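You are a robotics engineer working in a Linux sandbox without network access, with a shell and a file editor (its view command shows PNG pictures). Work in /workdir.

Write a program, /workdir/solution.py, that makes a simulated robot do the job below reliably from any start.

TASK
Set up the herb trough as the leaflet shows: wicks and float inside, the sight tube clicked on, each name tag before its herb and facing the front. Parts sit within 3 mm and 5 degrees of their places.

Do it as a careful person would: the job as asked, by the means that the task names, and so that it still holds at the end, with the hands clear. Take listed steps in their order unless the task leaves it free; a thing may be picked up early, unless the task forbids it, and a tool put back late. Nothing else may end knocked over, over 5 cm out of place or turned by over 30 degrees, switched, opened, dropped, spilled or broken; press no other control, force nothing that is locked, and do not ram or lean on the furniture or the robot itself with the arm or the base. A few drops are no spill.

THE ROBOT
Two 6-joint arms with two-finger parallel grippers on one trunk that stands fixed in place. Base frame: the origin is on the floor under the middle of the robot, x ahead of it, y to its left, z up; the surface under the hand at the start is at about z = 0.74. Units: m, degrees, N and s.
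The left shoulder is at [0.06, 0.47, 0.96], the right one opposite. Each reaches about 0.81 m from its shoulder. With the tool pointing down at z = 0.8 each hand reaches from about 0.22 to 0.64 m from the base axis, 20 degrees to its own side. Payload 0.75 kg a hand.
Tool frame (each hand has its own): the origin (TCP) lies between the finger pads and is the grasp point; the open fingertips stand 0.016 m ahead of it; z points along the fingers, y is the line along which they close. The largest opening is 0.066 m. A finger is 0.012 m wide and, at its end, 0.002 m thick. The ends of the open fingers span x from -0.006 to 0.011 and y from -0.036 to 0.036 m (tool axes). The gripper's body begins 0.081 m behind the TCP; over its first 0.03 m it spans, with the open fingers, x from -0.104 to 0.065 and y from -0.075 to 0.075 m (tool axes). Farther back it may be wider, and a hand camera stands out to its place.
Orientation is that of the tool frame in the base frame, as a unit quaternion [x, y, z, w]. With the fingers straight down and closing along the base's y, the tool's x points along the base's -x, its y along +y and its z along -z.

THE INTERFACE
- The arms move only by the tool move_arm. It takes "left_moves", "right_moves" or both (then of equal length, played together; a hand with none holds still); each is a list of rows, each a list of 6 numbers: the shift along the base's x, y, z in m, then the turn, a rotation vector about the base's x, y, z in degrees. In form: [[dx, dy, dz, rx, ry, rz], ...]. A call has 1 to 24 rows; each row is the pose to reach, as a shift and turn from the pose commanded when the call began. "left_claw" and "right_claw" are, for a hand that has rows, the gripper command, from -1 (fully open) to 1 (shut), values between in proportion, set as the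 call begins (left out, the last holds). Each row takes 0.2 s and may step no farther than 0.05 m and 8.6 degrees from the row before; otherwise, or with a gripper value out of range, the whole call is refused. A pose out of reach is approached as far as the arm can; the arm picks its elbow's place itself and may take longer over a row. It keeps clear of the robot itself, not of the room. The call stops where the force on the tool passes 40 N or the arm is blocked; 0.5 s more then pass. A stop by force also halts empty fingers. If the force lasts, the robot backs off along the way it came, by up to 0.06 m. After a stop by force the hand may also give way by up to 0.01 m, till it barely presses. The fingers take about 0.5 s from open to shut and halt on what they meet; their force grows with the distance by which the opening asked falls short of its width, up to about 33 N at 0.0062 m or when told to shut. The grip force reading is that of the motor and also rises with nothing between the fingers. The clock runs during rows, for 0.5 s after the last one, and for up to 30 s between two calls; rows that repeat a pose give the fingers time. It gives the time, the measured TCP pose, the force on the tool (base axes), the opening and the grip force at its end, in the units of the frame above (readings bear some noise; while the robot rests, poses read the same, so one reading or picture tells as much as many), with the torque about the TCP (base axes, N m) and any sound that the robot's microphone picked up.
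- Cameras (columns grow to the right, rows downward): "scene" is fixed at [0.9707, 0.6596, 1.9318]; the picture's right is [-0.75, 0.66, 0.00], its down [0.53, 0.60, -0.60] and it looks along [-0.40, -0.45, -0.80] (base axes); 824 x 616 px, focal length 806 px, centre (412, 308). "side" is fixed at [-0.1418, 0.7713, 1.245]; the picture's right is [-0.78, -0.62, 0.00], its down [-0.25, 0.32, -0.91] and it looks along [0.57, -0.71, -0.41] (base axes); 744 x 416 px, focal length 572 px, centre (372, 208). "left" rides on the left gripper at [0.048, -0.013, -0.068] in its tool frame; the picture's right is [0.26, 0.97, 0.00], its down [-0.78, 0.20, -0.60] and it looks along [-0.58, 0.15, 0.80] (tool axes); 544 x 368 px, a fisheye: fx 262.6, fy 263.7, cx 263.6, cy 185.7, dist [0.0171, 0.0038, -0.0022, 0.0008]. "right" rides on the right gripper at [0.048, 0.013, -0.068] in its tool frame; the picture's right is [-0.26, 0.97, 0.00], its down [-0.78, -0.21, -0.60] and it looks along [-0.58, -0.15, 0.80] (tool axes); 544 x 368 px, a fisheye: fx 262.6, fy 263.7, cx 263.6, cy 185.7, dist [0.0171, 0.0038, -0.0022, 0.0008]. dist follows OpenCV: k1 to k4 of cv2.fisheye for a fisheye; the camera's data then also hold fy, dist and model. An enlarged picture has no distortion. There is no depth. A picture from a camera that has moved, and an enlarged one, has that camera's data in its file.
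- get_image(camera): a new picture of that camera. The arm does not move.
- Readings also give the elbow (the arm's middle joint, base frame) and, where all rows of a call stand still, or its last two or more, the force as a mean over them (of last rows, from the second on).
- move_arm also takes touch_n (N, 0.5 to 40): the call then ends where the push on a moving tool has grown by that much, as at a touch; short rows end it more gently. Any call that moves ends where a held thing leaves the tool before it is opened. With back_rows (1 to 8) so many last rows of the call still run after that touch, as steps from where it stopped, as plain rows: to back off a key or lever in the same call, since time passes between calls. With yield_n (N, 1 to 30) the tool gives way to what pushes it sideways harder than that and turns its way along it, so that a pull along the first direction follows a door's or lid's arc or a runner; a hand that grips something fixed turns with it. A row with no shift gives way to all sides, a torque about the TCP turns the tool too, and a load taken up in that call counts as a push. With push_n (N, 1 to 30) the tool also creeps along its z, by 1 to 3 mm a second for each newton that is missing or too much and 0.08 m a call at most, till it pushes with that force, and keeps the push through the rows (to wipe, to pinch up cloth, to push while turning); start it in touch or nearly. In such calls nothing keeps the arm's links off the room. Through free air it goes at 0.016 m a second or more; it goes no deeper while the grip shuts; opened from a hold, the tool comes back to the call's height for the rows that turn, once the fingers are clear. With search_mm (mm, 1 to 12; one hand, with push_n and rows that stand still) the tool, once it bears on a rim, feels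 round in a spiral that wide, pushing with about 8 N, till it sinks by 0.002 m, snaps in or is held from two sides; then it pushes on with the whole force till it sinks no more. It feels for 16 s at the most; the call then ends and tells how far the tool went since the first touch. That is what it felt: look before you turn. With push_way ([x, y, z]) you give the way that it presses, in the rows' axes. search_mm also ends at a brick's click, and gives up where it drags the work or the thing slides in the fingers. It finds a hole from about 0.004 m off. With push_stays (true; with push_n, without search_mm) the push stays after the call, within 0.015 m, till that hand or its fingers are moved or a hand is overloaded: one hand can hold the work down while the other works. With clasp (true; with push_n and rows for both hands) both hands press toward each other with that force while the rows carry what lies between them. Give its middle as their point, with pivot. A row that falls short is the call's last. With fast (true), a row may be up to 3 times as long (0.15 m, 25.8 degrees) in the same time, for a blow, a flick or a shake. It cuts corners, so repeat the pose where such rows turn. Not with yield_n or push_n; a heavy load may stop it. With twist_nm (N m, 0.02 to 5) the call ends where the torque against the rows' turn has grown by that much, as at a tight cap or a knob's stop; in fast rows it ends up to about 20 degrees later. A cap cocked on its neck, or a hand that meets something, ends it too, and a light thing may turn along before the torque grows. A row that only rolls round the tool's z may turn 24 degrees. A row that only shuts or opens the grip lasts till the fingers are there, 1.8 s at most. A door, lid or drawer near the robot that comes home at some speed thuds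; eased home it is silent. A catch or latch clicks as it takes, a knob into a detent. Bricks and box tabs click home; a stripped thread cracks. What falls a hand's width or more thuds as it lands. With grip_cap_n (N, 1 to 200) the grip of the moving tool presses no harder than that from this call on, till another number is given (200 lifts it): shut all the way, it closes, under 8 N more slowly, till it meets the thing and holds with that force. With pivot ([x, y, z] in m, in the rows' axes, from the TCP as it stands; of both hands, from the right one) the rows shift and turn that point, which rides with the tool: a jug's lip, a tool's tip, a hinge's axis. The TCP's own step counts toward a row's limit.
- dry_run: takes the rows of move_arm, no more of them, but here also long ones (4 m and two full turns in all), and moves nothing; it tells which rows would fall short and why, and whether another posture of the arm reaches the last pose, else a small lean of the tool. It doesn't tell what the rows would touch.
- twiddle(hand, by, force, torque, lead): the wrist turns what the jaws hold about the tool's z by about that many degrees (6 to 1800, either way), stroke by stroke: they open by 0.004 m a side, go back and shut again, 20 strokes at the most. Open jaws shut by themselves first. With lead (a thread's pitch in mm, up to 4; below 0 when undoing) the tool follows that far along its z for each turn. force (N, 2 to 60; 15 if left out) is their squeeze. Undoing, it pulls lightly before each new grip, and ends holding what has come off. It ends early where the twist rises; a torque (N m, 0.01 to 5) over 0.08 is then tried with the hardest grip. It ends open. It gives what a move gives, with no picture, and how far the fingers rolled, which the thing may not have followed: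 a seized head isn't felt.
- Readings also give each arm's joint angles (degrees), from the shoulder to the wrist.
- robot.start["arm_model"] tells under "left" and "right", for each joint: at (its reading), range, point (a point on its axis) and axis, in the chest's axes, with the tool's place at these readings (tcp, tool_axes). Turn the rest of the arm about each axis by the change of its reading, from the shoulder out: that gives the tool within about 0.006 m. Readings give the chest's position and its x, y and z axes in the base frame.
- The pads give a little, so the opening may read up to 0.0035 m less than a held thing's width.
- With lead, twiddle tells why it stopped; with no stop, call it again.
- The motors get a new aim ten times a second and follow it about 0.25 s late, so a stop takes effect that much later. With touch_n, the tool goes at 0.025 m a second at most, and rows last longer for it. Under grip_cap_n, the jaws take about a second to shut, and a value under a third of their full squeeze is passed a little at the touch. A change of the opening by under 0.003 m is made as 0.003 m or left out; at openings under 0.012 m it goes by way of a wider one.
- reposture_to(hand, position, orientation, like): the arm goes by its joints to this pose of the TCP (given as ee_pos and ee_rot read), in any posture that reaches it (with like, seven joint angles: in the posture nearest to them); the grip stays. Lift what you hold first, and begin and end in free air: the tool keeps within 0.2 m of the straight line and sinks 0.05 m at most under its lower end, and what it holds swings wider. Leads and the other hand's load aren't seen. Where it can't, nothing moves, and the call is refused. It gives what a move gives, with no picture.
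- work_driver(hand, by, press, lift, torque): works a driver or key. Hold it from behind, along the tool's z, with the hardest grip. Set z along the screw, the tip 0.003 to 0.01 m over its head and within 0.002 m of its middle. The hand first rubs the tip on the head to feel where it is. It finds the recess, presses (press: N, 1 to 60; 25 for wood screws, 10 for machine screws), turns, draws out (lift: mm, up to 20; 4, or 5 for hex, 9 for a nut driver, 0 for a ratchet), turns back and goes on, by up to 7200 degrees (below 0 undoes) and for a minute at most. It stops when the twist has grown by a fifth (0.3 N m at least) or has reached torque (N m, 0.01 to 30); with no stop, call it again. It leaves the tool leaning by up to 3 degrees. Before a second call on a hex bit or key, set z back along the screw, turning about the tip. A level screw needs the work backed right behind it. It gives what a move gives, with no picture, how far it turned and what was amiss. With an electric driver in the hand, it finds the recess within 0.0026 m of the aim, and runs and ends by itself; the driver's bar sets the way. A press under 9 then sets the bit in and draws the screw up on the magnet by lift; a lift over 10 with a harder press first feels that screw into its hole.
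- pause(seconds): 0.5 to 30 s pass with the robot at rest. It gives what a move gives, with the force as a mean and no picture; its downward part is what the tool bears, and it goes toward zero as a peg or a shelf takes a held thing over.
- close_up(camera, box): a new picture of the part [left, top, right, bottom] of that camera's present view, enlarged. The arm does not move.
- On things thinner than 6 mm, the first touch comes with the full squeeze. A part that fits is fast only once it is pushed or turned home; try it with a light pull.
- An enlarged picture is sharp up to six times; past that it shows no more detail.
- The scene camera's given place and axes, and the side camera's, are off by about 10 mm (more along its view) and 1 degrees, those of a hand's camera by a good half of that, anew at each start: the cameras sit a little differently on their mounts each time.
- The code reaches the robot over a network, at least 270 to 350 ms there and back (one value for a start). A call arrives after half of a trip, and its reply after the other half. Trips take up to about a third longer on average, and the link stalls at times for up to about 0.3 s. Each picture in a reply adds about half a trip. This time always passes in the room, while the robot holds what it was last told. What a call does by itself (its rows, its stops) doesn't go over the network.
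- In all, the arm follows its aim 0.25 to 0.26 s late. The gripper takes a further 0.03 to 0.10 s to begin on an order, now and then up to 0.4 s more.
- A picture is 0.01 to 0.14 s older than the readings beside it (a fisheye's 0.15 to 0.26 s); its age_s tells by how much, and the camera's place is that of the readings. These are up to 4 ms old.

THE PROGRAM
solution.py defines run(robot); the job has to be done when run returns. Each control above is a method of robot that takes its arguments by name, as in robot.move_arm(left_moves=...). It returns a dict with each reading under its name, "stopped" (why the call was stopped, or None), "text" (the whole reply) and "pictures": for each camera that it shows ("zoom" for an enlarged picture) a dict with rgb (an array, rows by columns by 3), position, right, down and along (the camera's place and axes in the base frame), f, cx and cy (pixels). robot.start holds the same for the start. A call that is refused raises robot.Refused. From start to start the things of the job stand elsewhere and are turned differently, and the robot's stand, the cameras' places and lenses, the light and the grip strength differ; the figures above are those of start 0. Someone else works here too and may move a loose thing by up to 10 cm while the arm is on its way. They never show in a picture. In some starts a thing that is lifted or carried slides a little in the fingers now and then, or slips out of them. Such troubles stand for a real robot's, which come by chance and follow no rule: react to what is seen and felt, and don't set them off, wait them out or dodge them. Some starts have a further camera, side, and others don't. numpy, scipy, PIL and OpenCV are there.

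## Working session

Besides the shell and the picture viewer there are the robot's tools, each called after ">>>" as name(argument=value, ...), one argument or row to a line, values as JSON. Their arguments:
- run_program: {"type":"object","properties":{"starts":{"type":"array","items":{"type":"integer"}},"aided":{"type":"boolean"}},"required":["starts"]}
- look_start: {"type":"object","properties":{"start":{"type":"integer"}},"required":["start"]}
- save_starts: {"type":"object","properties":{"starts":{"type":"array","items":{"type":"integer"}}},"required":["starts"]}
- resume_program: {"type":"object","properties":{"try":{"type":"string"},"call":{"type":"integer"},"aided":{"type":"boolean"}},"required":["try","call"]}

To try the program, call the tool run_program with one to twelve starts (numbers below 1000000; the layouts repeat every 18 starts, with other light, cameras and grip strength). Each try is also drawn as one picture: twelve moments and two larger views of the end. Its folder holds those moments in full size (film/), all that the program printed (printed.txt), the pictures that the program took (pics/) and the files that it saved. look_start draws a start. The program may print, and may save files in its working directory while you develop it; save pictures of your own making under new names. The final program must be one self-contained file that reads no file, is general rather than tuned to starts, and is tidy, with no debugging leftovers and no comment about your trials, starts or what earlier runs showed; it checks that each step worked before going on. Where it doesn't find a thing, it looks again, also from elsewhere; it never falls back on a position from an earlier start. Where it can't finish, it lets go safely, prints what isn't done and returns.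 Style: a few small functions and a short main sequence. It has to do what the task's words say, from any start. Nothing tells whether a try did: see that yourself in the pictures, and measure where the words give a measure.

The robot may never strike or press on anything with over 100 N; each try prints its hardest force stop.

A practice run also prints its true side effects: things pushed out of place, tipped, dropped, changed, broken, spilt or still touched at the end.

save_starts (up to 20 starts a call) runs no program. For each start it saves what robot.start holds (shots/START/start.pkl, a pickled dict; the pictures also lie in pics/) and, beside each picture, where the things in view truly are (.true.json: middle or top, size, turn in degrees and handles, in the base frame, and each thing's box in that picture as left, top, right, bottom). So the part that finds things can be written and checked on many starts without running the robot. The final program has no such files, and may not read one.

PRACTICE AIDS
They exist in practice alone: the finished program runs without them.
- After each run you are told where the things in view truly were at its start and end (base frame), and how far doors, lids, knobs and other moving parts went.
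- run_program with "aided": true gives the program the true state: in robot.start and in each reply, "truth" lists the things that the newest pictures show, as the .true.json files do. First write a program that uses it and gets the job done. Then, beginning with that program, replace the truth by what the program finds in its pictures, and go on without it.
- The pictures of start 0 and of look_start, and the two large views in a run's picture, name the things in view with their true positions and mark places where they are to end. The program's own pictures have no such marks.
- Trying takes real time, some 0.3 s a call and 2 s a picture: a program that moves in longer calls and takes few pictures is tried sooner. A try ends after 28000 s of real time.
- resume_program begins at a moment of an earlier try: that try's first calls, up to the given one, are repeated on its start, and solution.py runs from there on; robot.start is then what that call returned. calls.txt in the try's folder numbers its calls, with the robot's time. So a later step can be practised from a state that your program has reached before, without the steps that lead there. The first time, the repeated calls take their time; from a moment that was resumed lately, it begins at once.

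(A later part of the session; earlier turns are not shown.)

```bash
cd /workdir; cat src/10_geometry.py src/20_shapes.py
```

```text
"""Sets up the self-watering herb trough with two arms and their hand cameras.

Lengths are in metres and angles in radians; a pose is a 4 x 4 matrix in the base frame.
"""
import collections
import contextlib
import copy
import functools
import itertools

import cv2
import numpy as np
from scipy import ndimage
from scipy.spatial import ConvexHull
from scipy.spatial.transform import Rotation

MM = 1e-3
DEG = np.pi / 180
X, Y, Z = np.eye(3)
TABLE = 0.740
BOARD = 0.749
WIDEST = 0.066


class Failed(Exception):
    """A step did not work."""


class Hopeless(Exception):
    """A step did not work, and trying again would not help."""


# ---------------------------------------------------------------- geometry

def turn(axis, angle):
    """Poses turned about the x, y or z axis; angle may be an array."""
    i, j = {'x': (1, 2), 'y': (2, 0), 'z': (0, 1)}[axis]
    pose = np.zeros(np.shape(angle) + (4, 4)) + np.eye(4)
    pose[..., i, i] = pose[..., j, j] = np.cos(angle)
    pose[..., j, i] = np.sin(angle)
    pose[..., i, j] = -np.sin(angle)
    return pose


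def shift(offset):
    pose = np.zeros(np.shape(offset)[:-1] + (4, 4)) + np.eye(4)
    pose[..., :3, 3] = offset
    return pose


def motion(step):
    """The pose given by a shift and a rotation vector."""
    pose = shift(step[:3])
    pose[:3, :3] = cv2.Rodrigues(np.array(step[3:], float))[0]
    return pose


def difference(start, end):
    """The shift and the rotation vector, in base axes, that lead from one pose to another."""
    spin = Rotation.from_matrix(end[:3, :3] @ start[:3, :3].T).as_rotvec()
    return np.r_[end[:3, 3] - start[:3, 3], spin]


def moved(pose, step):
    """The pose after a shift and a turn about its own origin, both in base axes."""
    return shift(pose[:3, 3]) @ motion(step) @ shift(-pose[:3, 3]) @ pose


def apply(pose, points):
    return points @ pose[:3, :3].T + pose[:3, 3]


def norm(vectors):
    return np.linalg.norm(vectors, axis=-1)


def unit(vectors):
    return vectors / (norm(vectors)[..., None] + 1e-12)


def grid(*axes):
    """Every combination of the given coordinates, one to a row."""
    return np.stack(np.meshgrid(*axes, indexing='ij'), -1).reshape(-1, len(axes))


def scatter(count, dimensions):
    """Points spread evenly between -1 and 1, the first one in the middle."""
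    return (np.arange(count)[:, None] * np.sqrt([2, 3, 5, 7, 11, 13][:dimensions]) + 0.5) % 1 * 2 - 1


inv = np.linalg.inv


class Chain:
    """Kinematics of one arm, with errors in its joint zeros, its mounting and its link lengths."""
    SPREAD = np.r_[np.array([1, 1, 1, 4, 4, 4]) * DEG, [1.5 * MM] * 3, [0.5 * DEG] * 3, [0.4 * MM] * 2]
    LIMITS = np.array([[-165, -95, 22, -120, 8, -163], [165, 66, 168, 120, 119, 163]]) * DEG
    CRANK = np.arctan2(0.05955, 0.3)
    HAND = 0.1998

    def __init__(self, shoulder, errors=0 * SPREAD):
        self.zeros = errors[:6]
        self.base = shift(shoulder) @ motion(errors[6:12])
        self.upper, self.fore = errors[12:] + [np.hypot(0.05955, 0.3), 0.3]

    def elbow(self, joints):
        a = (joints + self.zeros).T
        upper_arm = turn('y', a[1] + self.CRANK) @ shift(self.upper * Z)
        return self.base @ turn('z', a[0]) @ upper_arm @ turn('y', a[2] - self.CRANK)

    def tool(self, joints):
        a = (joints + self.zeros).T
        wrist = turn('z', a[3]) @ turn('y', a[4]) @ turn('z', a[5])
        return self.elbow(joints) @ shift(self.fore * Z) @ wrist @ shift(self.HAND * Z)

    def joints(self, tool):
        local = inv(self.base) @ tool
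        x, y, z = (local[..., :3, 3] - self.HAND * local[..., :3, 2]).T
        cosine = (x * x + y * y + z * z - self.upper ** 2 - self.fore ** 2) / (2 * self.upper * self.fore)
        bend = np.arccos(np.clip(cosine, -1, 1))
        waist = np.arctan2(y, x)
        lean = np.arctan2(np.hypot(x, y), z)
        lean = lean - np.arctan2(self.fore * np.sin(bend), self.upper + self.fore * np.cos(bend))
        w = turn('y', -lean - bend) @ turn('z', -waist) @ local
        return np.stack([waist, lean - self.CRANK, bend + self.CRANK,
                         np.arctan2(w[..., 1, 2], w[..., 0, 2]), np.arccos(np.clip(w[..., 2, 2], -1, 1)),
                         np.arctan2(w[..., 2, 1], -w[..., 2, 0])], -1) - self.zeros

    def allows(self, joints, slack=0):
        return ((joints > self.LIMITS[0] - slack) & (joints < self.LIMITS[1] + slack)).all(-1)


# ---------------------------------------------------------------- shapes, given in mm

def ring(z, radius, half_x=0, half_y=0, at=(0, 0)):
    """A level circle, or a rectangle whose corners have that radius."""
    angles = (np.arange(4)[:, None] + np.linspace(0, 1, 6 if radius < 15 else 10)) * np.pi / 2
    corners = np.maximum([half_x - radius, half_y - radius], 0) * [[1, 1], [-1, 1], [-1, -1], [1, -1]]
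    points = (corners[:, None] + radius * np.stack([np.cos(angles), np.sin(angles)], -1)).reshape(-1, 2)
    return np.c_[points + at, np.full(len(points), z)]


def lathe(*profile, at=(0, 0)):
    return np.concatenate([ring(z, radius, at=at) for z, radius in profile])


def spread_out(points, spacing):
    """A few of the points, such that none of the rest is farther than that from them."""
    chosen, nearest = [], 1 + norm(points - points.mean(0))
    while nearest.max() > spacing:
        chosen.append(nearest.argmax())
        nearest = np.minimum(nearest, norm(points - points[chosen[-1]]))
    return points[chosen]


class Piece:
    """A convex piece. One with a colour is looked for in pictures; a solid one hides things and is kept clear of."""

    def __init__(self, colour, corners, solid=True):
        self.corners = np.unique(np.round(corners, 6), axis=0) * MM
        self.low, self.high = self.corners.min(0), self.corners.max(0)
        self.flat = self.low[2] == self.high[2]
        self.colour, self.solid = colour, solid and not self.flat
        if not self.flat:
            self.hull = ConvexHull(self.corners)
            self.faces = np.unique(self.hull.equations.round(5), axis=0)

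    def distance(self, points):
        """About how far outside the points lie, in the piece's own frame; below zero inside."""
        return (points @ self.faces[:, :3].T + self.faces[:, 3]).max(-1)

    def hides(self, eye, points):
        """Whether the piece lies between the eye and each point, in the piece's own frame."""
        start = self.faces[:, :3] @ eye + self.faces[:, 3] + 0.1 * MM
        rate = (points - eye) @ self.faces[:, :3].T + 1e-12
        cut = -start / rate
        return np.where(rate < 0, cut, 0).max(1, initial=0) < np.where(rate > 0, cut, 1).min(1, initial=1)

    def skin(self, spacing):
        """Points all over the surface, no farther than that from each other."""
        parts = min(30, 2 + int(norm(self.high - self.low) / spacing))
        shares = grid(*[range(parts + 1)] * 3)
        points = shares[shares.sum(1) == parts] / parts @ self.corners[self.hull.simplices]
        return spread_out(points.reshape(-1, 3), spacing)


def finger_sections(gap, levels):
    """Corners of the cross-sections of both fingers, in the tool's frame."""
    table = np.array([(-80, -24, 22, 8, 27), (-53, -32, 32, 7, 27), (-35, -25, 26, 5, 25), (16, -4, 8, 0, 2)])
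    bounds = np.array([np.interp(levels, table[:, 0], column) for column in table.T]).T
    finger = np.concatenate([grid(np.linspace(*row[1:3], 5), row[3:5], row[:1]) for row in bounds]) * MM + gap / 2 * Y
    return np.array([finger, finger * [1, -1, 1]])


@functools.cache
def hand_body(side):
    """Points on the rail, camera, motor, bracket and wrist of a hand, in the tool's frame."""
    blocks = [grid([-24, 14], [-75, 75], [-103, -76]), grid([40, 67], [-16 - 13 * side, 16 - 13 * side], [-96, -68]),
              grid([-62, 45], [-22, 22], [-132, -100]),
              [(x, y, z) for x, z in ((-63, -114), (-105, -94), (-116, -118), (-75, -138)) for y in (-27, 27)],
              grid([-38, 38], [-30, 30], [-230, -132])]
    return spread_out(np.concatenate([Piece(None, corners).skin(6 * MM) for corners in blocks]), 10 * MM)


@functools.lru_cache
def hand_points(side, gap):
    return np.r_[finger_sections(gap, np.linspace(-72, 16, 12)).reshape(-1, 3), hand_body(side)]


POT_PLACES = [(-100, 14), (-20, 14), (60, 14)]
TAG_PLACES = [(-100, -40), (-20, -40), (60, -40)]
GAUGE_PLACE = (118, 23)
HERBS = {'basil': 'white', 'chives': 'yellow', 'sage': 'blue'}
SPINS = turn('z', np.arange(0, 360, 10) * DEG)
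PAD = np.array([2, 0, 10]) * MM  # the middle of the fingertips, in the tool's frame

Grip = collections.namedtuple('Grip', 'tool width opening cost')


def grips(point, width, leans, spins=(0,), cost=0.0):
    """Ways to pinch a part at a point, with the tool leaning by so many degrees from the part's upright."""
    return [Grip(shift(np.multiply(point, MM)) @ turn('z', spin * DEG) @ turn('y', np.pi - lean * DEG) @ shift(-PAD),
                 width * MM, min((width + 12) * MM, WIDEST), cost + min((lean - 5) / 45, 1, key=abs) ** 4)
            for lean in leans for spin in spins]


def lying(radius):
    return shift(radius * MM * Z) @ turn('y', np.pi / 2)


class Part:
    """A thing of the job. Its origin is the middle of its foot."""
    stances = [np.eye(4)]  # the ways it may rest on a level surface
    symmetries = np.eye(4)[None]
    entry = np.zeros(3)  # the point that has to be aimed best
    play = 5 * DEG  # how far it may lean in its place
    sunk = 0.0  # how much of its foot is hidden in a socket
    fast = True  # false for a part that has yet to be clicked on
    LEANS = range(-60, 61, 5)
    ACROSS = (-120, -105, -90, -75, 75, 90, 105, 120)

    def __init__(self, name, pieces):
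        self.name, self.pieces, self.colour, self.pose = name, pieces, pieces[0].colour, None
        self.solids = [piece for piece in pieces if piece.solid]
        self.skin = np.concatenate([piece.skin(4 * MM + 0.04 * norm(piece.high - piece.low)) for piece in self.solids])
        self.middle = (self.skin.min(0) + self.skin.max(0)) / 2
        self.radius = norm(self.skin - self.middle).max()

    @property
    def upright(self):
        return abs(self.pose[2, 2]) > 0.9


class Trough(Part):
    handles = [grip for x in range(-60, 61, 30) for grip in grips((x, -56.5, 64), 9.6, range(-40, 41, 10), (0, 180), abs(x) / 60)]

    def __init__(self):
        pieces = [Piece('clay', np.r_[ring(0, 7, 149.6, 61.3), ring(74.3, 7, 149.7, 61.7)], solid=False),
                  Piece('dark', ring(74.3, 5, 146, 58))]
        for side in (1, -1):
            pieces += [Piece(None, grid([-146, 146], [side * 57, side * 61], [1, 74])),
                       Piece(None, grid([-146, 146], [side * 51, side * 57], [62, 68])),
                       Piece(None, grid([side * 145, side * 149], [-57, 57], [1, 74]))]
        for at in POT_PLACES:
            pieces += [Piece('light', ring(16, 10.5, at=at)), Piece('dark', ring(15.5, 6.6, at=at))]
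        pieces += [Piece('light', ring(16.5, 17.3, at=GAUGE_PLACE)), Piece('dark', ring(16, 13.7, at=GAUGE_PLACE))]
        super().__init__('trough', pieces)


class Deck(Part):
    entry = np.r_[GAUGE_PLACE, 0] * MM / 2
    play = 0.9 * DEG
    grips = [grip for x in (20, -60) for lean in range(-45, 46, 5)
             for grip in grips((x, 14, 14 + min(abs(lean) / 12, 2.4)), 31, [lean], (90, 270), abs(x) / 150)]
    handles = [grip for x, _ in POT_PLACES for grip in grips((x, -36.5, 10), 51, range(-30, 31, 10), (0, 180), abs(x) / 60)]

    def __init__(self):
        pieces = [Piece('grey', np.r_[ring(8, 7, 144.8, 57), ring(15, 7, 144.8, 57)]),
                  Piece(None, lathe((0, 7.5), (22.8, 7.5), at=GAUGE_PLACE)), Piece('any', ring(15.1, 11, at=(118, -28)))]
        for colour, hole, slot in zip(HERBS.values(), POT_PLACES, TAG_PLACES):
            pieces += [Piece(colour, ring(15.1, 33.7, at=hole)), Piece('dark', ring(15.1, 0, 7.4, 2.2, at=slot))]
        super().__init__('deck', pieces)


class Wick(Part):
    stances = [np.eye(4), lying(6)]
    symmetries = np.r_[SPINS, SPINS @ shift(41 * MM * Z) @ turn('y', np.pi)]
    grips = [*grips((0, 0, 31), 12, Part.LEANS), *grips((-2, 0, 22), 12, [90], cost=0.2),
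             *grips((-4.2, 0, 22), 12, [70, 80], cost=1), *grips((4.2, 0, 22), 12, [-70, -80], cost=1),
             *grips((-4, 0, 32), 12, range(35, 70, 5), cost=0.3), *grips((4, 0, 32), 12, range(-65, -30, 5), cost=0.3)]

    def __init__(self):
        super().__init__('wick', [Piece('pale', lathe((0, 4.5), (1.5, 6), (39.5, 6), (41, 4.5)))])


class Float(Part):
    stances = [np.eye(4), lying(13)]
    symmetries = SPINS
    grips = [*grips((0, 0, 76), 4.5, Part.LEANS), *grips((0, 0, 19), 26, [*Part.LEANS, *Part.ACROSS], cost=0.5)]

    def __init__(self):
        super().__init__('float', [Piece('pale', lathe((0, 11.5), (1.5, 13), (28.5, 13))),
                                   Piece('red', lathe((28.5, 2.3), (87, 2.3), (88.3, 1)))])


class Tube(Part):
    fast = False
    stances = [np.eye(4), lying(11)]
    symmetries = SPINS
    grips = grips((0, 0, 34), 22, [*Part.LEANS, *Part.ACROSS])

    def __init__(self):
        super().__init__('sight tube', [Piece('green', lathe((42, 11.1), (47.2, 11.1), (50, 8.3))),
                                        Piece('any', lathe((0, 11.1), (42, 11.1)))])


class Pot(Part):
    stances = [np.eye(4), lying(29.5)]
    symmetries = SPINS
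    grips = [*grips((0, 0, 48), 58, [*Part.LEANS, *Part.ACROSS]),
             *grips((0, 0, 12), 48, [*range(-150, -85, 5), *range(90, 155, 5)], cost=1)]

    def __init__(self, herb):
        super().__init__(f'{herb} pot', [Piece(HERBS[herb], lathe((36, 29.5), (56, 29.5))),
                                         Piece(HERBS[herb], lathe((0, 20.3), (23, 25), (36, 25.5))),
                                         Piece('dark', ring(56.1, 26.5)),
                                         Piece(None, lathe((56, 12), (78, 24), (108, 24), (114, 16)))])


class Tag(Part):
    sunk = 13 * MM
    stances = [np.eye(4), *(shift(2 * MM * Z) @ turn('x', np.array([np.pi, -np.pi]) / 2))]
    grips = [*grips((0, 0, 27), 4, Part.LEANS, (0, 180)), *grips((0, 0, 27), 44, Part.LEANS, (90, 270), 0.5)]

    def __init__(self, herb):
        super().__init__(f'{herb} tag', [Piece(HERBS[herb], grid([-22, 22], [-2, 2], [13, 37])),
                                         Piece(HERBS[herb], grid([-7, 7], [-2, 2], [0, 13]))])
```

```bash
cd /workdir; cat src/30_view.py src/35_arm.py src/40_calibrate.py
```

```text
# ---------------------------------------------------------------- pictures

def tone(rgb, colour):
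    """How much pixels look like a colour; above zero they count as it."""
    red, green, blue = np.moveaxis(np.log(rgb.astype(np.float32) + 8), -1, 0)
    u, v = red - green, green - blue
    return {
        'white': lambda: 0.34 - np.hypot(u - 0.08, v - 0.05) + 0.2 * np.minimum(green - 5, 0),
        'grey': lambda: 0.2 - np.hypot(u + 0.04, v + 0.04) + 0.3 * np.minimum(green - 4.2, 0),
        'blue': lambda: -0.6 * u - 0.8 * v - 0.22,
        'yellow': lambda: np.minimum(v - 2.2 * u - 0.3, 4 * u + 0.5),
        'green': lambda: 2 * np.minimum(v, 0) - u - 0.15,
        'red': lambda: u - 1.3 * v - 0.25,
        'clay': lambda: u - 0.8 * v - 0.12,
        'wood': lambda: np.minimum(np.minimum(v - 0.24, v - 0.95 * u), 2.2 * u + 0.2 - v),
        'light': lambda: green,
        'dark': lambda: -green,
    }[colour.replace('pale', 'white')]()


def reported_camera(picture):
    pose = shift(picture['position'])
    axes = np.array([picture['right'], picture['down'], picture['along']]).T
    pose[:3, :3] = Rotation.from_matrix(axes).as_matrix()
    return pose


class View:
    """An enlarged, undistorted picture from a hand camera."""

    def __init__(self, arm, picture):
        self.arm, self.gap, self.rgb = arm, arm.gap, picture['rgb']
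        self.focal, self.centre = picture['f'], np.array([picture['cx'], picture['cy']]) - 0.5
        self.reported = reported_camera(picture)
        self.read_mount = inv(arm.read_pose()) @ self.reported
        self.masks = {}
        self.locate()

    def locate(self):
        self.joints = self.arm.nominal.joints(self.reported @ inv(self.arm.read_mount))
        self.tool = self.arm.chain.tool(self.joints)
        self.pose = self.tool @ self.arm.mount
        self.eye = self.pose[:3, 3]

    def unobscured(self):
        """The pixels that the hand's own fingers leave free."""
        free = np.ones(self.rgb.shape[:2], np.uint8)
        for finger in finger_sections(self.gap, np.linspace(-80, 16, 25)):
            points = apply(self.tool, (finger[:, None] + grid(*[[-MM, MM]] * 3)).reshape(-1, 3))
            pixels = self.pixels(points[self.depth(points) > 5 * MM])
            cv2.fillConvexPoly(free, cv2.convexHull(pixels.astype(np.int32)), 0)
        return free

    def beside(self, parts):
        """The pixels that neither the fingers nor the parts cover."""
        free = self.unobscured.copy()
        for points in (apply(part.pose, piece.corners) for part in parts for piece in part.solids):
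            if self.depth(points).max() > 0.02:
                pixels = self.pixels(points[self.depth(points) > 0.02])
                cv2.fillConvexPoly(free, cv2.convexHull(pixels.astype(np.int32)), 0)
        return cv2.erode(free, np.ones((5, 5)))

    def mask(self, colour):
        if colour not in self.masks:
            self.masks[colour] = np.packbits(tone(self.rgb, colour) > 0)
        return np.unpackbits(self.masks[colour], count=self.rgb[..., 0].size).reshape(self.rgb.shape[:2])

    def depth(self, points):
        return (points - self.eye) @ self.pose[:3, 2]

    def pixels(self, points):
        local = (points - self.eye) @ self.pose[:3, :3]
        return local[..., :2] / np.maximum(local[..., 2:], 5 * MM) * self.focal + self.centre

    def rays(self, pixels):
        """Lines of sight in the camera's axes."""
        return np.concatenate([(pixels - self.centre) / self.focal, np.ones_like(pixels[..., :1])], -1)

    def on_level(self, pixels, height):
        rays = self.rays(pixels) @ self.pose[:3, :3].T
        return self.eye + rays * (height - self.eye[2]) / np.minimum(rays[..., 2:], -1e-3)

    def frames(self, pixels, margin=3):
        return ((pixels > margin) & (pixels < np.array(self.rgb.shape[1::-1]) - 1 - margin)).all(-1)

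    def colours(self, pixels):
        """The colours at a table of pixels."""
        return cv2.remap(self.rgb, pixels.astype(np.float32), None, cv2.INTER_LINEAR, borderMode=cv2.BORDER_REPLICATE)

    def shows(self, points, parts):
        """Whether each point is in the picture, with neither a finger nor one of the parts before it."""
        pixels = self.pixels(points)
        seen = self.frames(pixels)
        seen[seen] = self.unobscured[tuple(pixels[seen].astype(int).T[::-1])] > 0
        seen[seen] = in_sight(self.eye, points[seen], parts)
        return seen


def in_sight(eye, points, parts):
    """Whether none of the parts lies between the eye and each point."""
    seen, ways = np.ones(len(points), bool), unit(points - eye)
    for part in parts:
        towards = apply(part.pose, part.middle) - eye
        near = (ways @ towards) ** 2 > towards @ towards - part.radius ** 2
        if near.any():
            local = inv(part.pose)
            for piece in part.solids:
                seen[near] &= ~piece.hides(apply(local, eye), apply(local, points[near]))
    return seen


# ---------------------------------------------------------------- moving an arm

ROW_UNITS = np.array([1, 1, 1, DEG, DEG, DEG])
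REST = (0.28, 0.40, 1.02, 0, 0)
SURVEY = [(0.27, 0.42, 1.02, 20, -12), (0.40, 0.40, 1.02, 55, 3), (0.55, 0.42, 1.01, 20, 0), (0.44, 0.34, 0.96, -30, -15),
          (0.57, 0.28, 1.00, -20, 8), (0.40, 0.22, 0.96, 25, 15), (0.27, 0.22, 1.02, -40, -15), (0.27, 0.04, 1.00, -15, -8),
          (0.38, 0.02, 0.95, -95, 20), (0.44, 0.06, 1.00, 0, 15), (0.55, 0.06, 0.97, -45, 28), (0.55, 0.13, 1.00, -80, 27),
          (0.52, 0.26, 0.95, 50, 35), (0.52, 0.36, 0.94, -10, 37)]


class Arm:
    """One arm. Its commands lead the wanted joint angles by what weight and friction take away."""
    FRICTION = np.array([0.17, 0.65, 0.50, 0.16, 0.16, 0.30]) * DEG
    SOFTNESS = np.array([0.165, 0.165, 0.165, 0.55, 0.55, 0.55]) * DEG  # for each N m

    def __init__(self, robot, name):
        self.robot, self.name, self.reading = robot, name, robot.start
        self.side = 1 if name == 'left' else -1
        self.shoulder = np.add(robot.start['arm_model'][name]['point'][1], robot.start['chest position'])
        self.nominal = self.chain = Chain(self.shoulder)
        self.lens = robot.start['pictures'][name]
        self.read_mount = self.mount = inv(self.read_pose()) @ reported_camera(self.lens)
        self.command = shift(self.nominal.tool(self.joints + self.sag(self.joints))[:3, 3]) @ turn('y', np.pi)
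        self.lead = np.array([-self.FRICTION, self.FRICTION])
        self.load = self.hold = None  # the part in the hand, and its pose in the tool's frame
        self.tried = []  # the tool poses that the present step has used so far

    def read_pose(self):
        pose = shift(self.reading[self.name + '_ee_pos'])
        pose[:3, :3] = Rotation.from_quat(self.reading[self.name + '_ee_rot']).as_matrix()
        return pose

    @property
    def joints(self):
        return self.nominal.joints(self.read_pose())

    @property
    def tool(self):
        return self.chain.tool(self.joints)

    @property
    def gap(self):
        return self.reading[self.name + '_finger_gap']

    def posture(self, x, y, z, heading, lean):
        """Joint angles for a tool pose given for the left arm (angles in degrees), mirrored for the right one."""
        pose = shift([x, self.side * y, z]) @ turn('z', self.side * heading * DEG) @ turn('y', np.pi - lean * DEG)
        return self.chain.joints(pose)

    def sag(self, joints, push=0):
        """How far each joint gives under the arm's weight while the tool pushes down with that force."""
        nudged = joints + 1e-4 * np.eye(7, 6)
        tool = self.nominal.tool(nudged)
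        energy = 8.9 * self.nominal.elbow(nudged)[:, 2, 3] + 10.8 * tool[:, 2] @ [-0.007, 0, -0.139, 1]
        energy -= push * tool[:, 2, 3]
        return self.SOFTNESS * (energy[:6] - energy[6]) / 1e-4

    def order(self, rows, **options):
        """Gives the robot one move; returns why it was cut short, if it was."""
        try:
            self.reading = self.robot.move_arm(**{self.name + '_moves': rows}, **options)
        except self.robot.Refused as refusal:
            raise Failed(f'a move of the {self.name} arm was refused: {refusal}') from None
        text, part = self.reading['text'], self.load
        stop = self.reading['stopped'] or 'out of reach' * ('out of reach' in text)
        self.command = self.read_pose() if stop else moved(self.command, np.multiply(rows[-1], ROW_UNITS))
        if part and any('snap' in line or 'click' in line for line in text.splitlines() if line.startswith('heard')):
            part.fast = True
        if part and ('left the tool' in stop or self.gap < MM):
            part.pose, self.load = self.tool @ self.hold, None
            part.pose[2, 3] = BOARD
            raise Failed(f'the {part.name} slipped from the fingers')
        return stop

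    def send(self, poses, **options):
        for first in range(0, len(poses), 24):
            stop = self.order([(difference(self.command, pose) / ROW_UNITS).tolist() for pose in poses[first:first + 24]], **options)
            if stop:
                raise Failed(f'the {self.name} arm was stopped: {stop}')

    def feel(self, force):
        """Feels round for the opening under the load, and pushes it in with that force."""
        self.order([[0] * 6] * 3, push_n=force, search_mm=5, push_way=[0, 0, -1])
        self.command = self.read_pose()
        DEBUG('feel', self)

    def follow(self, path, speed=0.18, push=0, gap=None, start=None):
        """Moves through a list of joint angles, and ends pushing down with the given force."""
        aims, before, way = [], self.joints if start is None else start, np.zeros(6)
        for joints in path:
            if abs(joints - before).max() > 0:
                way = np.clip((joints - before) / (0.06 * DEG), -1, 1) ** 3
            lead = self.lead.mean(0) + way * (self.lead[1] - self.lead[0]) / 2
            between = self.subdivide(before, joints, speed * 0.2)
            aims += [step + self.sag(step) + lead for step in between]
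            before = joints
        aims += [joints + self.sag(joints, force) + lead for force in np.linspace(0, push, 2 + int(push / 3))[1:]]
        aims = [self.nominal.joints(self.command)] + aims
        poses = self.nominal.tool(np.concatenate([self.subdivide(a, b, 0.048, 8.4) for a, b in zip(aims, aims[1:])]))
        self.send(poses, **({} if gap is None else {self.name + '_claw': 1 - 2 * gap / WIDEST}))
        return way

    def subdivide(self, start, end, length, degrees=7):
        for count in itertools.count(1):
            steps = np.linspace(start, end, count + 1)
            change = np.diff(self.nominal.tool(steps), axis=0)
            turned = np.linalg.norm(change[:, :3, :3], axis=(1, 2)).max() / np.sqrt(2)
            if norm(change[:, :3, 3]).max() < length and turned < degrees * DEG:
                return steps[1:]

    def glide(self, path, **options):
        """Follows a path through free air, and learns from where it ends how far each joint trails."""
        way = self.follow(path, **options)
        self.lead += 0.45 * np.clip(path[-1] - self.joints, -DEG, DEG) * [way < -0.9, way > 0.9]
        half = np.clip((self.lead[1] - self.lead[0]) / 2, 0.5 * self.FRICTION, 1.3 * self.FRICTION + 0.1 * DEG)
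        self.lead = self.lead.mean(0) + [-half, half]

    def line(self, goal):
        """Joint angles along the straight way from here to a tool pose."""
        start = self.tool
        step = difference(start, goal)
        shares = np.linspace(0, 1, 2 + int(norm(step[:3]) / 0.02))[1:]
        path = self.chain.joints(np.array([moved(start, share * step) for share in shares]))
        if not self.chain.allows(path, slack=5 * DEG).all():
            raise Failed(f'the {self.name} arm does not reach there')
        return path

    def settle(self, goal, point, across, upward, angle=1.2 * DEG, rounds=7):
        """Brings a point that rides with the tool to its place; the wrist, having least friction, does the last bit."""
        tolerance = np.array([across, across, upward, angle, angle, angle])

        def error(joints):
            return difference(self.chain.tool(joints) @ shift(point), goal @ shift(point)) / tolerance

        for _ in range(rounds):
            now = self.joints
            if abs(error(now)).max() < 1:
                break
            wrist = now + np.r_[0, 0, 0, solve(lambda x: 3 * error(now + np.r_[0, 0, 0, x * DEG]), np.zeros(3), 2) * DEG]
            self.glide([wrist if abs(error(wrist)).max() < 0.9 else self.chain.joints(goal)])

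    def lower(self, goal):
        """Goes straight down in short steps, to a tool pose or till the load bears on something; tells which it was."""
        top = max((self.tool - goal)[2, 3], 0)
        heights = np.linspace(top, 0, 2 + int(top / (5 * MM)))
        path = self.chain.joints(shift(heights[:, None] * Z) @ goal)
        for start, joints, height in zip(path, path[1:], heights[1:]):
            self.follow([joints], speed=0.03, start=start)
            DEBUG('lower', (self.tool - goal)[2, 3] - height)
            if (self.tool - goal)[2, 3] > height + 5 * MM:
                return False
        return True

    def set_gap(self, gap, **options):
        self.send([self.command] * 4, **{self.name + '_claw': 1 - 2 * gap / WIDEST}, **options)

    def look(self, points=None):
        """An enlarged picture round some points, or a wide one."""
        centre, half = np.array([self.lens['cx'], 0]), 175
        if points is not None:
            local = apply(inv(self.tool @ self.mount), points)
            pixels = unit(local[:, :2]) * np.arccos(unit(local)[:, 2:]) * self.lens['f']
            pixels = np.clip(pixels + [self.lens['cx'], self.lens['cy']], 0, self.lens['rgb'].shape[1::-1])
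            centre, half = (pixels.min(0) + pixels.max(0)) / 2, np.clip(np.ptp(pixels, axis=0).max() / 2 + 15, 50, half)
        centre = np.clip(centre, half, np.array(self.lens['rgb'].shape[1::-1]) - half)
        box = np.r_[centre - half, centre + half].astype(int).tolist()
        return View(self, self.robot.close_up(camera=self.name, box=box)['pictures']['zoom'])


# ---------------------------------------------------------------- calibration on the grain of the table

def grain(view, xs, ys, height):
    """The fine pattern of the wood at some height as it would look from straight above, and where there is wood."""
    pixels = view.pixels(grid(xs, ys, [height])).reshape(len(xs), len(ys), 2).astype(np.float32)
    flat = np.log(cv2.remap(view.rgb, pixels, None, cv2.INTER_LINEAR).astype(np.float32) + 8)
    warmth = cv2.blur(flat[..., 0] - flat[..., 2], (3, 3))
    usable = cv2.erode((view.frames(pixels) & (warmth > 0.3)).astype(np.float32), np.ones((3, 3)))

    def smooth(image, sigma):
        return cv2.GaussianBlur(image * usable, (0, 0), sigma) / (cv2.GaussianBlur(usable, (0, 0), sigma) + 1e-4)

    detail = flat[..., :2].mean(-1)
    detail = (detail - smooth(detail, 6)) * usable
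    return detail / np.sqrt(smooth(detail ** 2, 8) + 1e-4), usable


def grain_features(view, step=1.2 * MM):
    """Pixels and descriptors of features in the grain."""
    low = np.maximum(view.eye[:2] - 0.38, [0.16, -0.72])
    high = np.minimum(view.eye[:2] + 0.38, [0.85, 0.65])
    detail, usable = grain(view, np.arange(low[0], high[0], step), np.arange(low[1], high[1], step), TABLE)
    detail = np.clip(128 + 40 * detail, 0, 255).astype(np.uint8)
    sift = cv2.SIFT_create(2500, edgeThreshold=15)
    spots = {point.pt: cv2.KeyPoint(*point.pt, point.size, 0, 0, point.octave)
             for point in sift.detect(detail, cv2.erode(usable, np.ones((9, 9))).astype(np.uint8))}
    spots, descriptors = sift.compute(detail, list(spots.values()))
    if len(spots) < 20:
        return np.zeros((0, 2)), np.zeros((0, 128), np.uint8)
    places = np.array([spot.pt[::-1] for spot in spots]) * step + low
    return view.pixels(np.c_[places, np.full(len(places), TABLE)]), descriptors.astype(np.uint8)


def match_views(first, second, features):
    """Pairs of pixels that show the same spots of the table or the boards."""
    (pixels_a, codes_a), (pixels_b, codes_b) = features[first], features[second]
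    a = first.on_level(pixels_a, TABLE)[:, :2].astype(np.float32)
    b = second.on_level(pixels_b, TABLE)[:, :2].astype(np.float32)
    near = (a * a).sum(1)[:, None] + (b * b).sum(1) - 2 * a @ b.T < 0.09 ** 2
    if near.any(1).sum() < 50:
        return pixels_a[:0], pixels_b[:0]
    likeness = unit(codes_a.astype(np.float32)) @ unit(codes_b.astype(np.float32)).T * near
    j = likeness.argmax(1)
    i = np.flatnonzero((likeness.argmax(0)[j] == np.arange(len(j))) & (likeness.max(1) > 0.9))
    if len(i) > 15:
        i = i[cv2.findHomography(a[i] / MM, b[j[i]] / MM, cv2.RANSAC, 3.0)[1].ravel() > 0]
    i = i[::1 + len(i) // 80] if len(i) > 15 else i[:0]
    return pixels_a[i], pixels_b[j[i]]


def crossings(cameras, which, rays):
    """Where matched lines of sight meet: the point, how badly they miss, and the spread of its height."""
    eyes = cameras[which, :3, 3]
    ways = np.einsum('nkij,nkj->nki', cameras[which, :3, :3], rays)
    ways = ways / ways[..., 2:]
    feet = eyes + ways * (TABLE - eyes[..., 2:])
    apart, parallax = feet[:, 0] - feet[:, 1], ways[:, 1] - ways[:, 0]
    along = unit(parallax)
    height = (apart * along).sum(1) / (norm(parallax) + 1e-9)
    blur = 0.002 * (eyes[..., 2] - TABLE).mean(1)
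    return feet.mean(1) + height[:, None] * Z, np.cross(apart, along)[:, 2] / blur, blur / (norm(parallax) + 1e-9)


def levels_of(points, spread):
    """Tells for each point, of a cloud that may be tilted a little, whether it lies on the table or a board."""
    basis = np.c_[points[:, :2] - points[:, :2].mean(0), np.ones(len(points))]
    sure = np.flatnonzero(spread < 2 * MM)
    sure = sure[::1 + len(sure) // 500]
    planes = grid(np.arange(-30, 31, 6), np.arange(-18, 19, 3), np.arange(-12, 13)) * MM
    heights = points[sure, 2] - planes @ basis[sure].T
    misfit = np.minimum(np.minimum(abs(heights - TABLE), abs(heights - BOARD)), 3 * MM)
    heights = points[:, 2] - basis @ planes[misfit.sum(1).argmin()]
    return heights > (TABLE + BOARD) / 2


def solve(residuals, start, rounds):
    """Robust least squares for unknowns that are scaled to a prior spread of one, as the residuals are."""
    x = start
    for _ in range(rounds):
        r = residuals(x)
        slopes = np.array([(residuals(x + 1e-4 * e) - r) / 1e-4 for e in np.eye(len(x))])
        weighted = min(1, 1000 / len(r)) * slopes / (1 + (r / max(2.0, 3 * np.median(abs(r)))) ** 2)
        x = x - np.linalg.solve(weighted @ slopes.T + np.eye(len(x)), weighted @ r + x)
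    return x


def calibrate(arms, views):
    """Finds the errors of both arms and their camera mounts from overlapping pictures of the table."""
    mount_spread = np.r_[5 * MM, 5 * MM, 10 * MM, [0.5 * DEG] * 3]
    features = {view: grain_features(view) for view in views}
    which, rays = [], []
    for (i, first), (j, second) in itertools.combinations(enumerate(views), 2):
        a, b = match_views(first, second, features)
        which += [(i, j)] * len(a)
        rays.append(np.stack([first.rays(a), second.rays(b)], 1))
    which, rays = np.array(which), np.concatenate(rays)
    if len(which) < 300:
        raise Failed('too little of the table was recognised to calibrate the arms')
    for arm in arms:
        steps = [difference(arm.read_mount, view.read_mount) for view in views if view.arm is arm]
        arm.read_mount = moved(arm.read_mount, np.mean(steps, 0))

    def meet(x):
        for arm, errors in zip(arms, x[1:].reshape(len(arms), -1)):
            arm.chain = Chain(arm.shoulder, errors[:-6] * Chain.SPREAD)
            arm.mount = arm.read_mount @ motion(errors[-6:] * mount_spread)
        for view in views:
            view.locate()
        return crossings(np.array([view.pose for view in views]), which, rays)

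    def residuals(x, on_board, doubt):
        points, miss, spread = meet(x)
        levels = TABLE + on_board * (BOARD - TABLE + x[0] * MM)
        return np.r_[miss, (points[:, 2] - levels) / spread * np.minimum(1, first_spread / doubt)]

    x = np.zeros(1 + len(arms) * (len(Chain.SPREAD) + 6))
    first_spread = meet(x)[2]
    x = solve(lambda x: residuals(x, 0.3, 30 * MM), x, 5)
    for doubt in (2 * MM, 0.3 * MM):
        on_board = levels_of(meet(x)[0], first_spread)
        x = solve(lambda x: residuals(x, on_board, doubt), x, 3)
```

```bash
cd /workdir; cat src/50_fit.py src/55_find.py src/60_clutter.py
```

```text
# ---------------------------------------------------------------- fitting a part's outline to the edges in pictures

LIKELY, SURE = 0.5, 0.78  # shares of an outline that edges in the pictures confirm


def covers(corners, pixels):
    """Whether each pixel lies in the patch that the corners span."""
    hull = cv2.convexHull(corners.astype(np.float32))
    return np.array([cv2.pointPolygonTest(hull, pixel, False) > 0 for pixel in pixels.tolist()])


def outline(part, view, others):
    """Points on the part (in its own frame) that lie on a visible outline, their normals in the picture and colours."""
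    eye, found = apply(inv(part.pose), view.eye), []
    surroundings = [(owner, piece) for owner in [part, *others] if norm((owner.pose - part.pose)[:3, 3]) < 0.12
                    for piece in owner.pieces if piece.colour in HERBS.values()]
    for piece in part.pieces:
        if piece.colour is None:
            continue
        ways = piece.corners - eye
        axis = unit(np.clip(eye, piece.low, piece.high) - eye)
        across = np.linalg.svd(axis[None])[2][1:]
        order = cv2.convexHull((ways @ across.T / (ways @ axis + 1e-9)[:, None]).astype(np.float32), returnPoints=False)
        loop = piece.corners[np.r_[order.ravel(), order[0]]]
        length = np.r_[0, np.cumsum(norm(np.diff(loop, axis=0)))]
        stations = np.linspace(0.3 * MM, length[-1], 30 + int(150 * length[-1]), endpoint=False)
        edge = np.searchsorted(length, stations) - 1
        along = unit(loop[edge + 1] - loop[edge])
        points = loop[edge] + along * (stations - length[edge])[:, None]
        out = unit(np.cross(points - eye, along))
        out *= np.sign(((points - piece.corners.mean(0)) * out).sum(1))[:, None]
        pixels, ahead, outside = view.pixels(apply(part.pose, np.array([points, points + MM * along, points + MM * out])))
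        normals = unit(ahead - pixels)[:, ::-1] * [1, -1]
        normals *= np.sign((normals * (outside - pixels)).sum(1))[:, None]
        keep = points[:, 2] > part.sunk - 0.1 * MM
        for owner, twin in surroundings:
            if twin is not piece and twin.colour == piece.colour:
                keep &= ~covers(view.pixels(apply(owner.pose, twin.corners)), 1.5 * outside - 0.5 * pixels)
        found.append((points[keep], normals[keep], np.full(keep.sum(), piece.colour)))
    points, normals, colours = map(np.concatenate, zip(*found))
    seen = view.shows(apply(part.pose, points), [part, *others])
    return points[seen], normals[seen], colours[seen]


def edge_profiles(view, points, normals, colours, reach):
    """Along each normal: offsets in pixels, how sharply the picture changes there, and how like the part's edge that is."""
    pixel = max(1.0, view.focal / 600)
    span = np.maximum(reach * view.focal / view.depth(points), 2.5 * pixel)[:, None]
    step = max(0.5 * pixel, span.max() / 50)
    offsets = np.arange(-int(span.max() / step) - 5, int(span.max() / step) + 6) * step
    lines = view.pixels(points)[:, None] + normals[:, None] * offsets[:, None]
    sideways = normals[:, None, ::-1] * [pixel, -pixel]
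    rgb = np.mean([view.colours(lines + k * sideways) for k in (-1, 0, 1)], 0, np.float32)
    roots = np.sqrt(rgb)
    sharpness = norm(roots[:, 6:-2] - roots[:, 2:-6])
    agreement = np.ones_like(sharpness)
    for colour in set(colours) - {'any'}:
        tones = tone(rgb[colours == colour], colour)
        inside = 1 if colour in ('light', 'dark') else np.clip(1.3 + 4 * tones[:, :-8], 0, 1)
        agreement[colours == colour] = np.clip((tones[:, :-8] - tones[:, 8:]) / 0.12, 0, 1) * inside
    light = tone(rgb, 'light')  # in the shade, pale things take on the colour of what is round them
    shaded = np.clip((light[:, 8:] - light[:, :-8]) / 0.12, 0, 1) * np.clip((5 - light[:, :-8]) / 0.2, 0, 0.8)
    agreement = np.maximum(agreement, shaded * (colours == 'pale')[:, None])
    offsets = offsets[4:-4]
    peaks = (sharpness >= np.roll(sharpness, 1, 1)) & (sharpness >= np.roll(sharpness, -1, 1)) & (abs(offsets) <= span)
    return offsets, sharpness, np.minimum(sharpness, np.sqrt(sharpness)) * agreement * peaks


def edge_slopes(part, view, points, normals):
    """How far a step of the part moves each outline point outward, and the size of a pixel there."""
    outward = np.c_[normals, -(normals * view.rays(view.pixels(points))[:, :2]).sum(1)] @ view.pose[:3, :3].T
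    return np.c_[outward, np.cross(points - part.pose[:3, 3], outward)], view.depth(points) / view.focal


def seek(part, views, others, freedom):
    """Moves the part to where, within that freedom, most of its outline has an edge nearby; returns that share.

    Each row of freedom is a step (shift and turn) by which the pose may well be off.
    """
    freedom = freedom[freedom.any(1)]
    steps = scatter(2000, len(freedom)) @ freedom
    total, count = np.zeros(len(steps)), 5
    for view in views:
        points, normals, colours = (entry[::1 + len(views) // 3] for entry in outline(part, view, others))
        if len(points):
            points = apply(part.pose, points)
            slopes, pixel = edge_slopes(part, view, points, normals)
            outward = steps @ slopes.T
            offsets, _, merit = edge_profiles(view, points, normals, colours, abs(outward).max())
            merit = cv2.blur(cv2.dilate(np.minimum(merit, 1), np.ones((1, 5))), (7, 1))
            columns = np.rint((outward / pixel - offsets[0]) / (offsets[1] - offsets[0])).astype(int)
            total += merit[np.arange(len(points)), np.clip(columns, 0, len(offsets) - 1)].sum(1)
            count += len(points)
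    part.pose = moved(part.pose, steps[total.argmax()])
    return total.max() / count


def fit(part, views, others, freedom, start):
    """Moves the part onto the nearest edges, and no farther from start than they call for; returns the share confirmed."""
    x = np.linalg.lstsq(freedom.T, difference(start, part.pose), rcond=None)[0]
    for stage, reach in enumerate(np.geomspace(4 * MM, 1.2 * MM, 4)):
        if stage % 2 == 0:
            outlines = [(view, *outline(part, view, others)) for view in views]
        rows = [nearest_edges(part, *entry, reach) for entry in outlines if len(entry[1])]
        if not rows:
            return 0.0
        slopes, misses, clarity, blur = map(np.concatenate, zip(*rows))
        slopes, change = slopes @ freedom.T, 0 * x
        for scale in (1, 0.5, 0.25, 0.25):
            weights = clarity ** 2 / (1 + ((misses - slopes @ change) / (scale * reach + blur)) ** 2) ** 2
            weighted = slopes.T * weights / (2 * blur + 0.1 * reach) ** 2
            change = np.linalg.solve(weighted @ slopes + np.eye(len(x)), weighted @ misses - x)
        x = x + change
        part.pose = moved(start, x @ freedom)
    return ((abs(misses - slopes @ change) < 2.5 * blur) & (clarity > 0.4)).sum() / max(len(misses) + 2, 14 * len(views))


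def nearest_edges(part, view, points, normals, colours, reach):
    """For each outline point: how a step moves it outward, how far out its edge lies, how clear and how blurred."""
    points = apply(part.pose, points)
    offsets, sharpness, merit = edge_profiles(view, points, normals, colours, reach)
    best = np.clip((merit * (1 - 0.5 * abs(offsets) / offsets[-1])).argmax(1), 1, len(offsets) - 2)
    rows = np.arange(len(best))
    before, top, after = (sharpness[rows, best + k] for k in (-1, 0, 1))
    fraction = np.clip((after - before) / np.maximum(2 * (2 * top - before - after), 1e-6), -1, 1)
    slopes, pixel = edge_slopes(part, view, points, normals)
    misses = (offsets[best] + (offsets[1] - offsets[0]) * fraction) * pixel
    return slopes, misses, np.minimum(merit[rows, best] / 0.8, 1), 0.2 * MM + 0.4 * pixel


def track(part, views, others, freedom):
    """Follows a part that has moved a little at most; returns the share of its outline that the views confirm."""
    start, best, best_share = part.pose, part.pose, 0.0
    for width in (0, 3, 8):
        part.pose = start
        if width:
            seek(part, views, others, width * freedom)
        share = fit(part, views, others, max(1, width / 2) * freedom, start) - 0.02 * width
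        if share > max(best_share, LIKELY):
            best, best_share = part.pose, share
        if best_share > SURE:
            break
    part.pose = best
    return best_share


def face_lettering(tag, views, others):
    """Turns the tag's pose round if its lettering is on the other side; unseen lettering is taken to face the robot."""
    evidence = 0.01 * tag.pose[0, 1]
    for view, side in itertools.product(views, (-1, 1)):
        points = apply(tag.pose, grid(range(-12, 13), [2 * side], range(22, 29)) * MM)
        way = view.eye - points[0]
        detail = side * way @ tag.pose[:3, 1] / (way @ way) * view.focal * MM
        if detail > 0.5 and view.shows(points, others).all():
            contrast = np.log(view.colours(view.pixels(points)[None])[..., :2].mean(-1) + 8).std()
            evidence -= side * detail * min(contrast - 0.11, 0.1)
            DEBUG('text', tag.name, side, round(detail, 2), round(contrast, 2))
    if evidence < 0:
        tag.pose = tag.pose @ turn('z', np.pi)


def slack(across, upward, tilt, spin):
    """The freedom of a resting thing, from mm and degrees."""
    return np.diag([across * MM, across * MM, upward * MM, tilt * DEG, tilt * DEG, spin * DEG])


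def loose_slack(part):
    """The freedom of a part that may not sit as it should."""
    return slack(2, 2, 0.12 / part.radius, 0.1 / part.radius)


# ---------------------------------------------------------------- finding parts

class Voxels:
    """Cells that fill the space over the table."""
    CELL = np.array([3, 3, 6]) * MM
    ORIGIN = np.array([0.15, -0.75, TABLE + 3 * MM])
    SIZE = (230, 470, 22)
    STRIDES = np.array([SIZE[1] * SIZE[2], SIZE[2], 1])

    @classmethod
    def tally(cls, views, parts, colour):
        """In how many views each cell shows the colour, shows wood, and shows anything but the given parts."""
        counts = np.zeros((3, cls.SIZE[2], *cls.SIZE[:2]), np.uint8)
        for view in views:
            bits = (view.mask(colour) + 2 * view.mask('wood') + 4) * view.beside(parts)
            lens = np.array([[view.focal, 0, view.centre[0]], [0, view.focal, view.centre[1]], Z])
            for level in range(cls.SIZE[2]):
                plane = np.c_[cls.CELL * Y, cls.CELL * X, cls.ORIGIN + level * cls.CELL * Z - view.eye]
                warp = lens @ view.pose[:3, :3].T @ plane
                flat = cv2.warpPerspective(bits, warp, cls.SIZE[1::-1], flags=cv2.INTER_NEAREST | cv2.WARP_INVERSE_MAP)
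                flat *= np.arange(cls.SIZE[1]) * warp[2, 0] > -np.arange(cls.SIZE[0])[:, None] * warp[2, 1] - warp[2, 2]
                for k in range(3):
                    counts[k, level] += flat >> k & 1
        return np.moveaxis(counts, 1, -1)

    @classmethod
    def candidates(cls, part, counts, stances, supports):
        """Poses in which the part fills cells of its colour and has none round it, best first."""
        body = Piece(None, np.concatenate([piece.corners for piece in part.pieces if piece.colour == part.colour]) / MM)
        middle, size = (body.low + body.high) / 2, norm(body.high - body.low)
        margin = 6 * MM + 0.06 * size
        probes = scatter(6000, 3) * ((body.high - body.low) / 2 + margin)
        distances = body.distance(middle + probes)
        inside, around = probes[abs(distances + 2 * MM) < 1.2 * MM][:70], probes[(distances > 3 * MM) & (distances < margin)]
        votes = counts[0] / (np.float32(0.8) * (counts[0] + counts[1]) + np.float32(0.2) * counts[2] + 0.5)
        width = int(1.6 * np.median(body.high - body.low) / cls.CELL[0]) + 4
        votes, found = (votes - 0.7 * ndimage.grey_opening(votes, (width, width, 1))).ravel(), []

        def mean_votes(cells, points):
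            offsets = np.rint(points / cls.CELL).astype(int) @ cls.STRIDES
            return sum(votes.take(cells + offset, mode='clip') for offset in offsets) / len(offsets)

        for stance, support in itertools.product(stances, supports):
            height = support + apply(stance, middle)[2]
            level = round((height - cls.ORIGIN[2]) / cls.CELL[2])
            cells = grid(*[range(0, count, 1 + (size > 0.06)) for count in cls.SIZE[:2]], [level])
            cells = cells[votes.take(cells @ cls.STRIDES, mode='clip') >= (0.1 if size < 0.06 else 0.01 if size < 0.2 else 0)]
            round_about = len(part.symmetries) > 1 and abs(stance[2, 2]) > 0.9
            for heading in [0] if round_about else np.arange(0, 360, 5 if size > 0.2 else 15) * DEG:
                pose = turn('z', heading) @ stance
                inner, outer = inside @ pose[:3, :3].T, around @ pose[:3, :3].T
                outer = outer[abs(outer[:, 2]) < inner[:, 2].max() + 2 * MM][:70]
                merit = mean_votes(cells @ cls.STRIDES, inner) - 0.8 * mean_votes(cells @ cls.STRIDES, outer)
                for _ in range(min(len(cells), 12 if round_about else 4)):
                    best = merit.argmax()
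                    place = np.r_[(cls.ORIGIN + cells[best] * cls.CELL)[:2], height]
                    found.append((merit[best], shift(place - apply(pose, middle)) @ pose))
                    merit[norm(cells - cells[best]) < 8] = -1
        return [pose for merit, pose in sorted(found, key=lambda entry: -entry[0]) if merit > 0.1]


def overlaps(part, others):
    """Whether the part reaches well into another."""
    points = apply(part.pose, (part.skin + part.middle) / 2)
    return any((piece.distance(apply(inv(other.pose), points)) < 0).mean() > 0.3 for other in others for piece in other.solids)


def best_views(part, views, others, count=6):
    """The views that show the part best, from different sides."""
    points, chosen = apply(part.pose, part.skin[::1 + len(part.skin) // 30]), []
    ways = np.array([view.eye for view in views]) - points.mean(0)
    merit = np.array([view.shows(points, others).mean() ** 2 * np.sqrt(view.focal / 300) for view in views]) / norm(ways)
    while len(chosen) < count and merit.max() > 0.3:
        chosen.append(views[merit.argmax()])
        merit *= np.minimum(norm(unit(ways) - unit(ways[merit.argmax()])) / 0.4, 1)
    return chosen


def find(part, views, others, supports):
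    """Gives the part the pose at which the views show it best, or none; returns how much of its outline they confirm."""
    counts, tried, best, best_share = Voxels.tally(views, others, part.colour), [], None, LIKELY
    marks = np.array([[0, 0, 0], 0.05 * Z, 0.04 * X * (len(part.symmetries) == 1)])
    for stances in (part.stances[:1], part.stances[1:]):
        before = len(tried)
        for part.pose in Voxels.candidates(part, counts, stances, supports) if best_share < SURE else []:
            if any(norm(apply(part.pose, marks) - old).max() < 0.025 for old in tried) or overlaps(part, others):
                continue
            tried.append(apply(part.pose, marks))
            chosen = best_views(part, views, others)
            share = seek(part, chosen, others, slack(9 + 60 * part.radius, 0, 0, 20 - 90 * part.radius))
            freedom = slack(5, 4, 0.5 if part.upright else 8, 6)
            if share > 0.27:
                share = fit(part, chosen, others, freedom, part.pose)
            if 0.4 < share < SURE:
                seek(part, chosen, others, freedom)
                share = fit(part, chosen, others, freedom, part.pose)
            share *= 1 if part.upright else 0.93
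            DEBUG('cand', part, share)
            if share > best_share and len(best_views(part, views, others)) > 1 and not overlaps(part, others):
                best, best_share = part.pose, share
            if len(tried) - before >= (3 if best_share > SURE else 15):
                break
    part.pose = best
    return best_share


# ---------------------------------------------------------------- what else is on the table

class Clutter:
    """Everything that is neither wood nor a part of the job, and where the table is bare."""
    CELL = 6 * MM

    def __init__(self, views, parts):
        _, wood, seen = Voxels.tally(views, parts, 'wood')
        filled = np.cumprod(seen // 4 >= wood, 2).sum(2) * (seen[..., 0] > 1)
        filled = ndimage.grey_closing(ndimage.median_filter(filled, 3)[::2, ::2], 9)
        filled[filled == Voxels.SIZE[2]] = 60
        xs, ys = (Voxels.ORIGIN[k] + np.arange(2 * Voxels.SIZE[k]) * self.CELL / 4 for k in (0, 1))
        spots = grid(xs[::4], ys[::4], [TABLE])
        for part in parts:
            if isinstance(part, Trough):
                filled *= part.pieces[0].distance(apply(inv(part.pose), spots)).reshape(filled.shape) > 0.01
        for row, x in enumerate(xs[::4]):  # what faces the robot is low or, like the leaflet, leans back
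            filled[row] = np.minimum(filled[row], filled[row - 1] + 3) * (x > 0.2)
        self.distances = (ndimage.distance_transform_edt(np.arange(70) >= filled[..., None]) - 0.5) * self.CELL
        table, board = (self.agreement(views, xs, ys, height)[::4, ::4] for height in (TABLE, BOARD))
        bare = spots[ndimage.distance_transform_edt((table > board) & (table > 0.1)).ravel() * self.CELL > 0.03]
        edges = ConvexHull(bare[:, :2]).equations
        self.bare_spots = bare[(bare[:, :2] @ edges[:, :2].T + edges[:, 2]).max(1) < -0.05]

    @staticmethod
    def agreement(views, xs, ys, height):
        """How alike the grain is in all views, if it lies at that height."""
        total = squares = count = 0
        for view in views:
            detail, usable = np.clip(grain(view, xs, ys, height), -2, 2)
            total, squares, count = total + detail, squares + detail ** 2, count + usable
        likeness = cv2.blur(total ** 2 - squares, (11, 11)) / cv2.blur(squares * (count - 1) + 2, (11, 11))
        return cv2.GaussianBlur(likeness, (0, 0), 8)

    def distance(self, points):
        return ndimage.map_coordinates(self.distances, (points - Voxels.ORIGIN).T / self.CELL, order=1, mode='nearest')


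def body_distance(points):
    """How far each point is from the robot's platform and the feet of its arms."""
    x, y, z = points.T
    foot = np.maximum(np.hypot(x - 0.06, abs(y) - 0.47) - 0.1 + 0.4 * (z - 0.9), z - 1.02)
    return np.minimum(np.maximum(x - 0.19, z - 0.84), foot)


def clearance(points, parts, clutter=None, enough=0.03):
    """How far each point is from the nearest part and, if clutter is given, from that and the robot's body."""
    flat = points.reshape(-1, 3)
    distances = np.full(len(flat), enough)
    if clutter:
        distances = np.min([distances, clutter.distance(flat), body_distance(flat)], 0)
    for part in parts:
        near = np.flatnonzero(norm(flat - apply(part.pose, part.middle)) < part.radius + enough)
        local = apply(inv(part.pose), flat[near])
        for piece in part.solids if len(near) else []:
            close = ((local > piece.low - enough) & (local < piece.high + enough)).all(1)
            distances[near[close]] = np.minimum(distances[near[close]], piece.distance(local[close]))
    return distances.reshape(points.shape[:-1])
```

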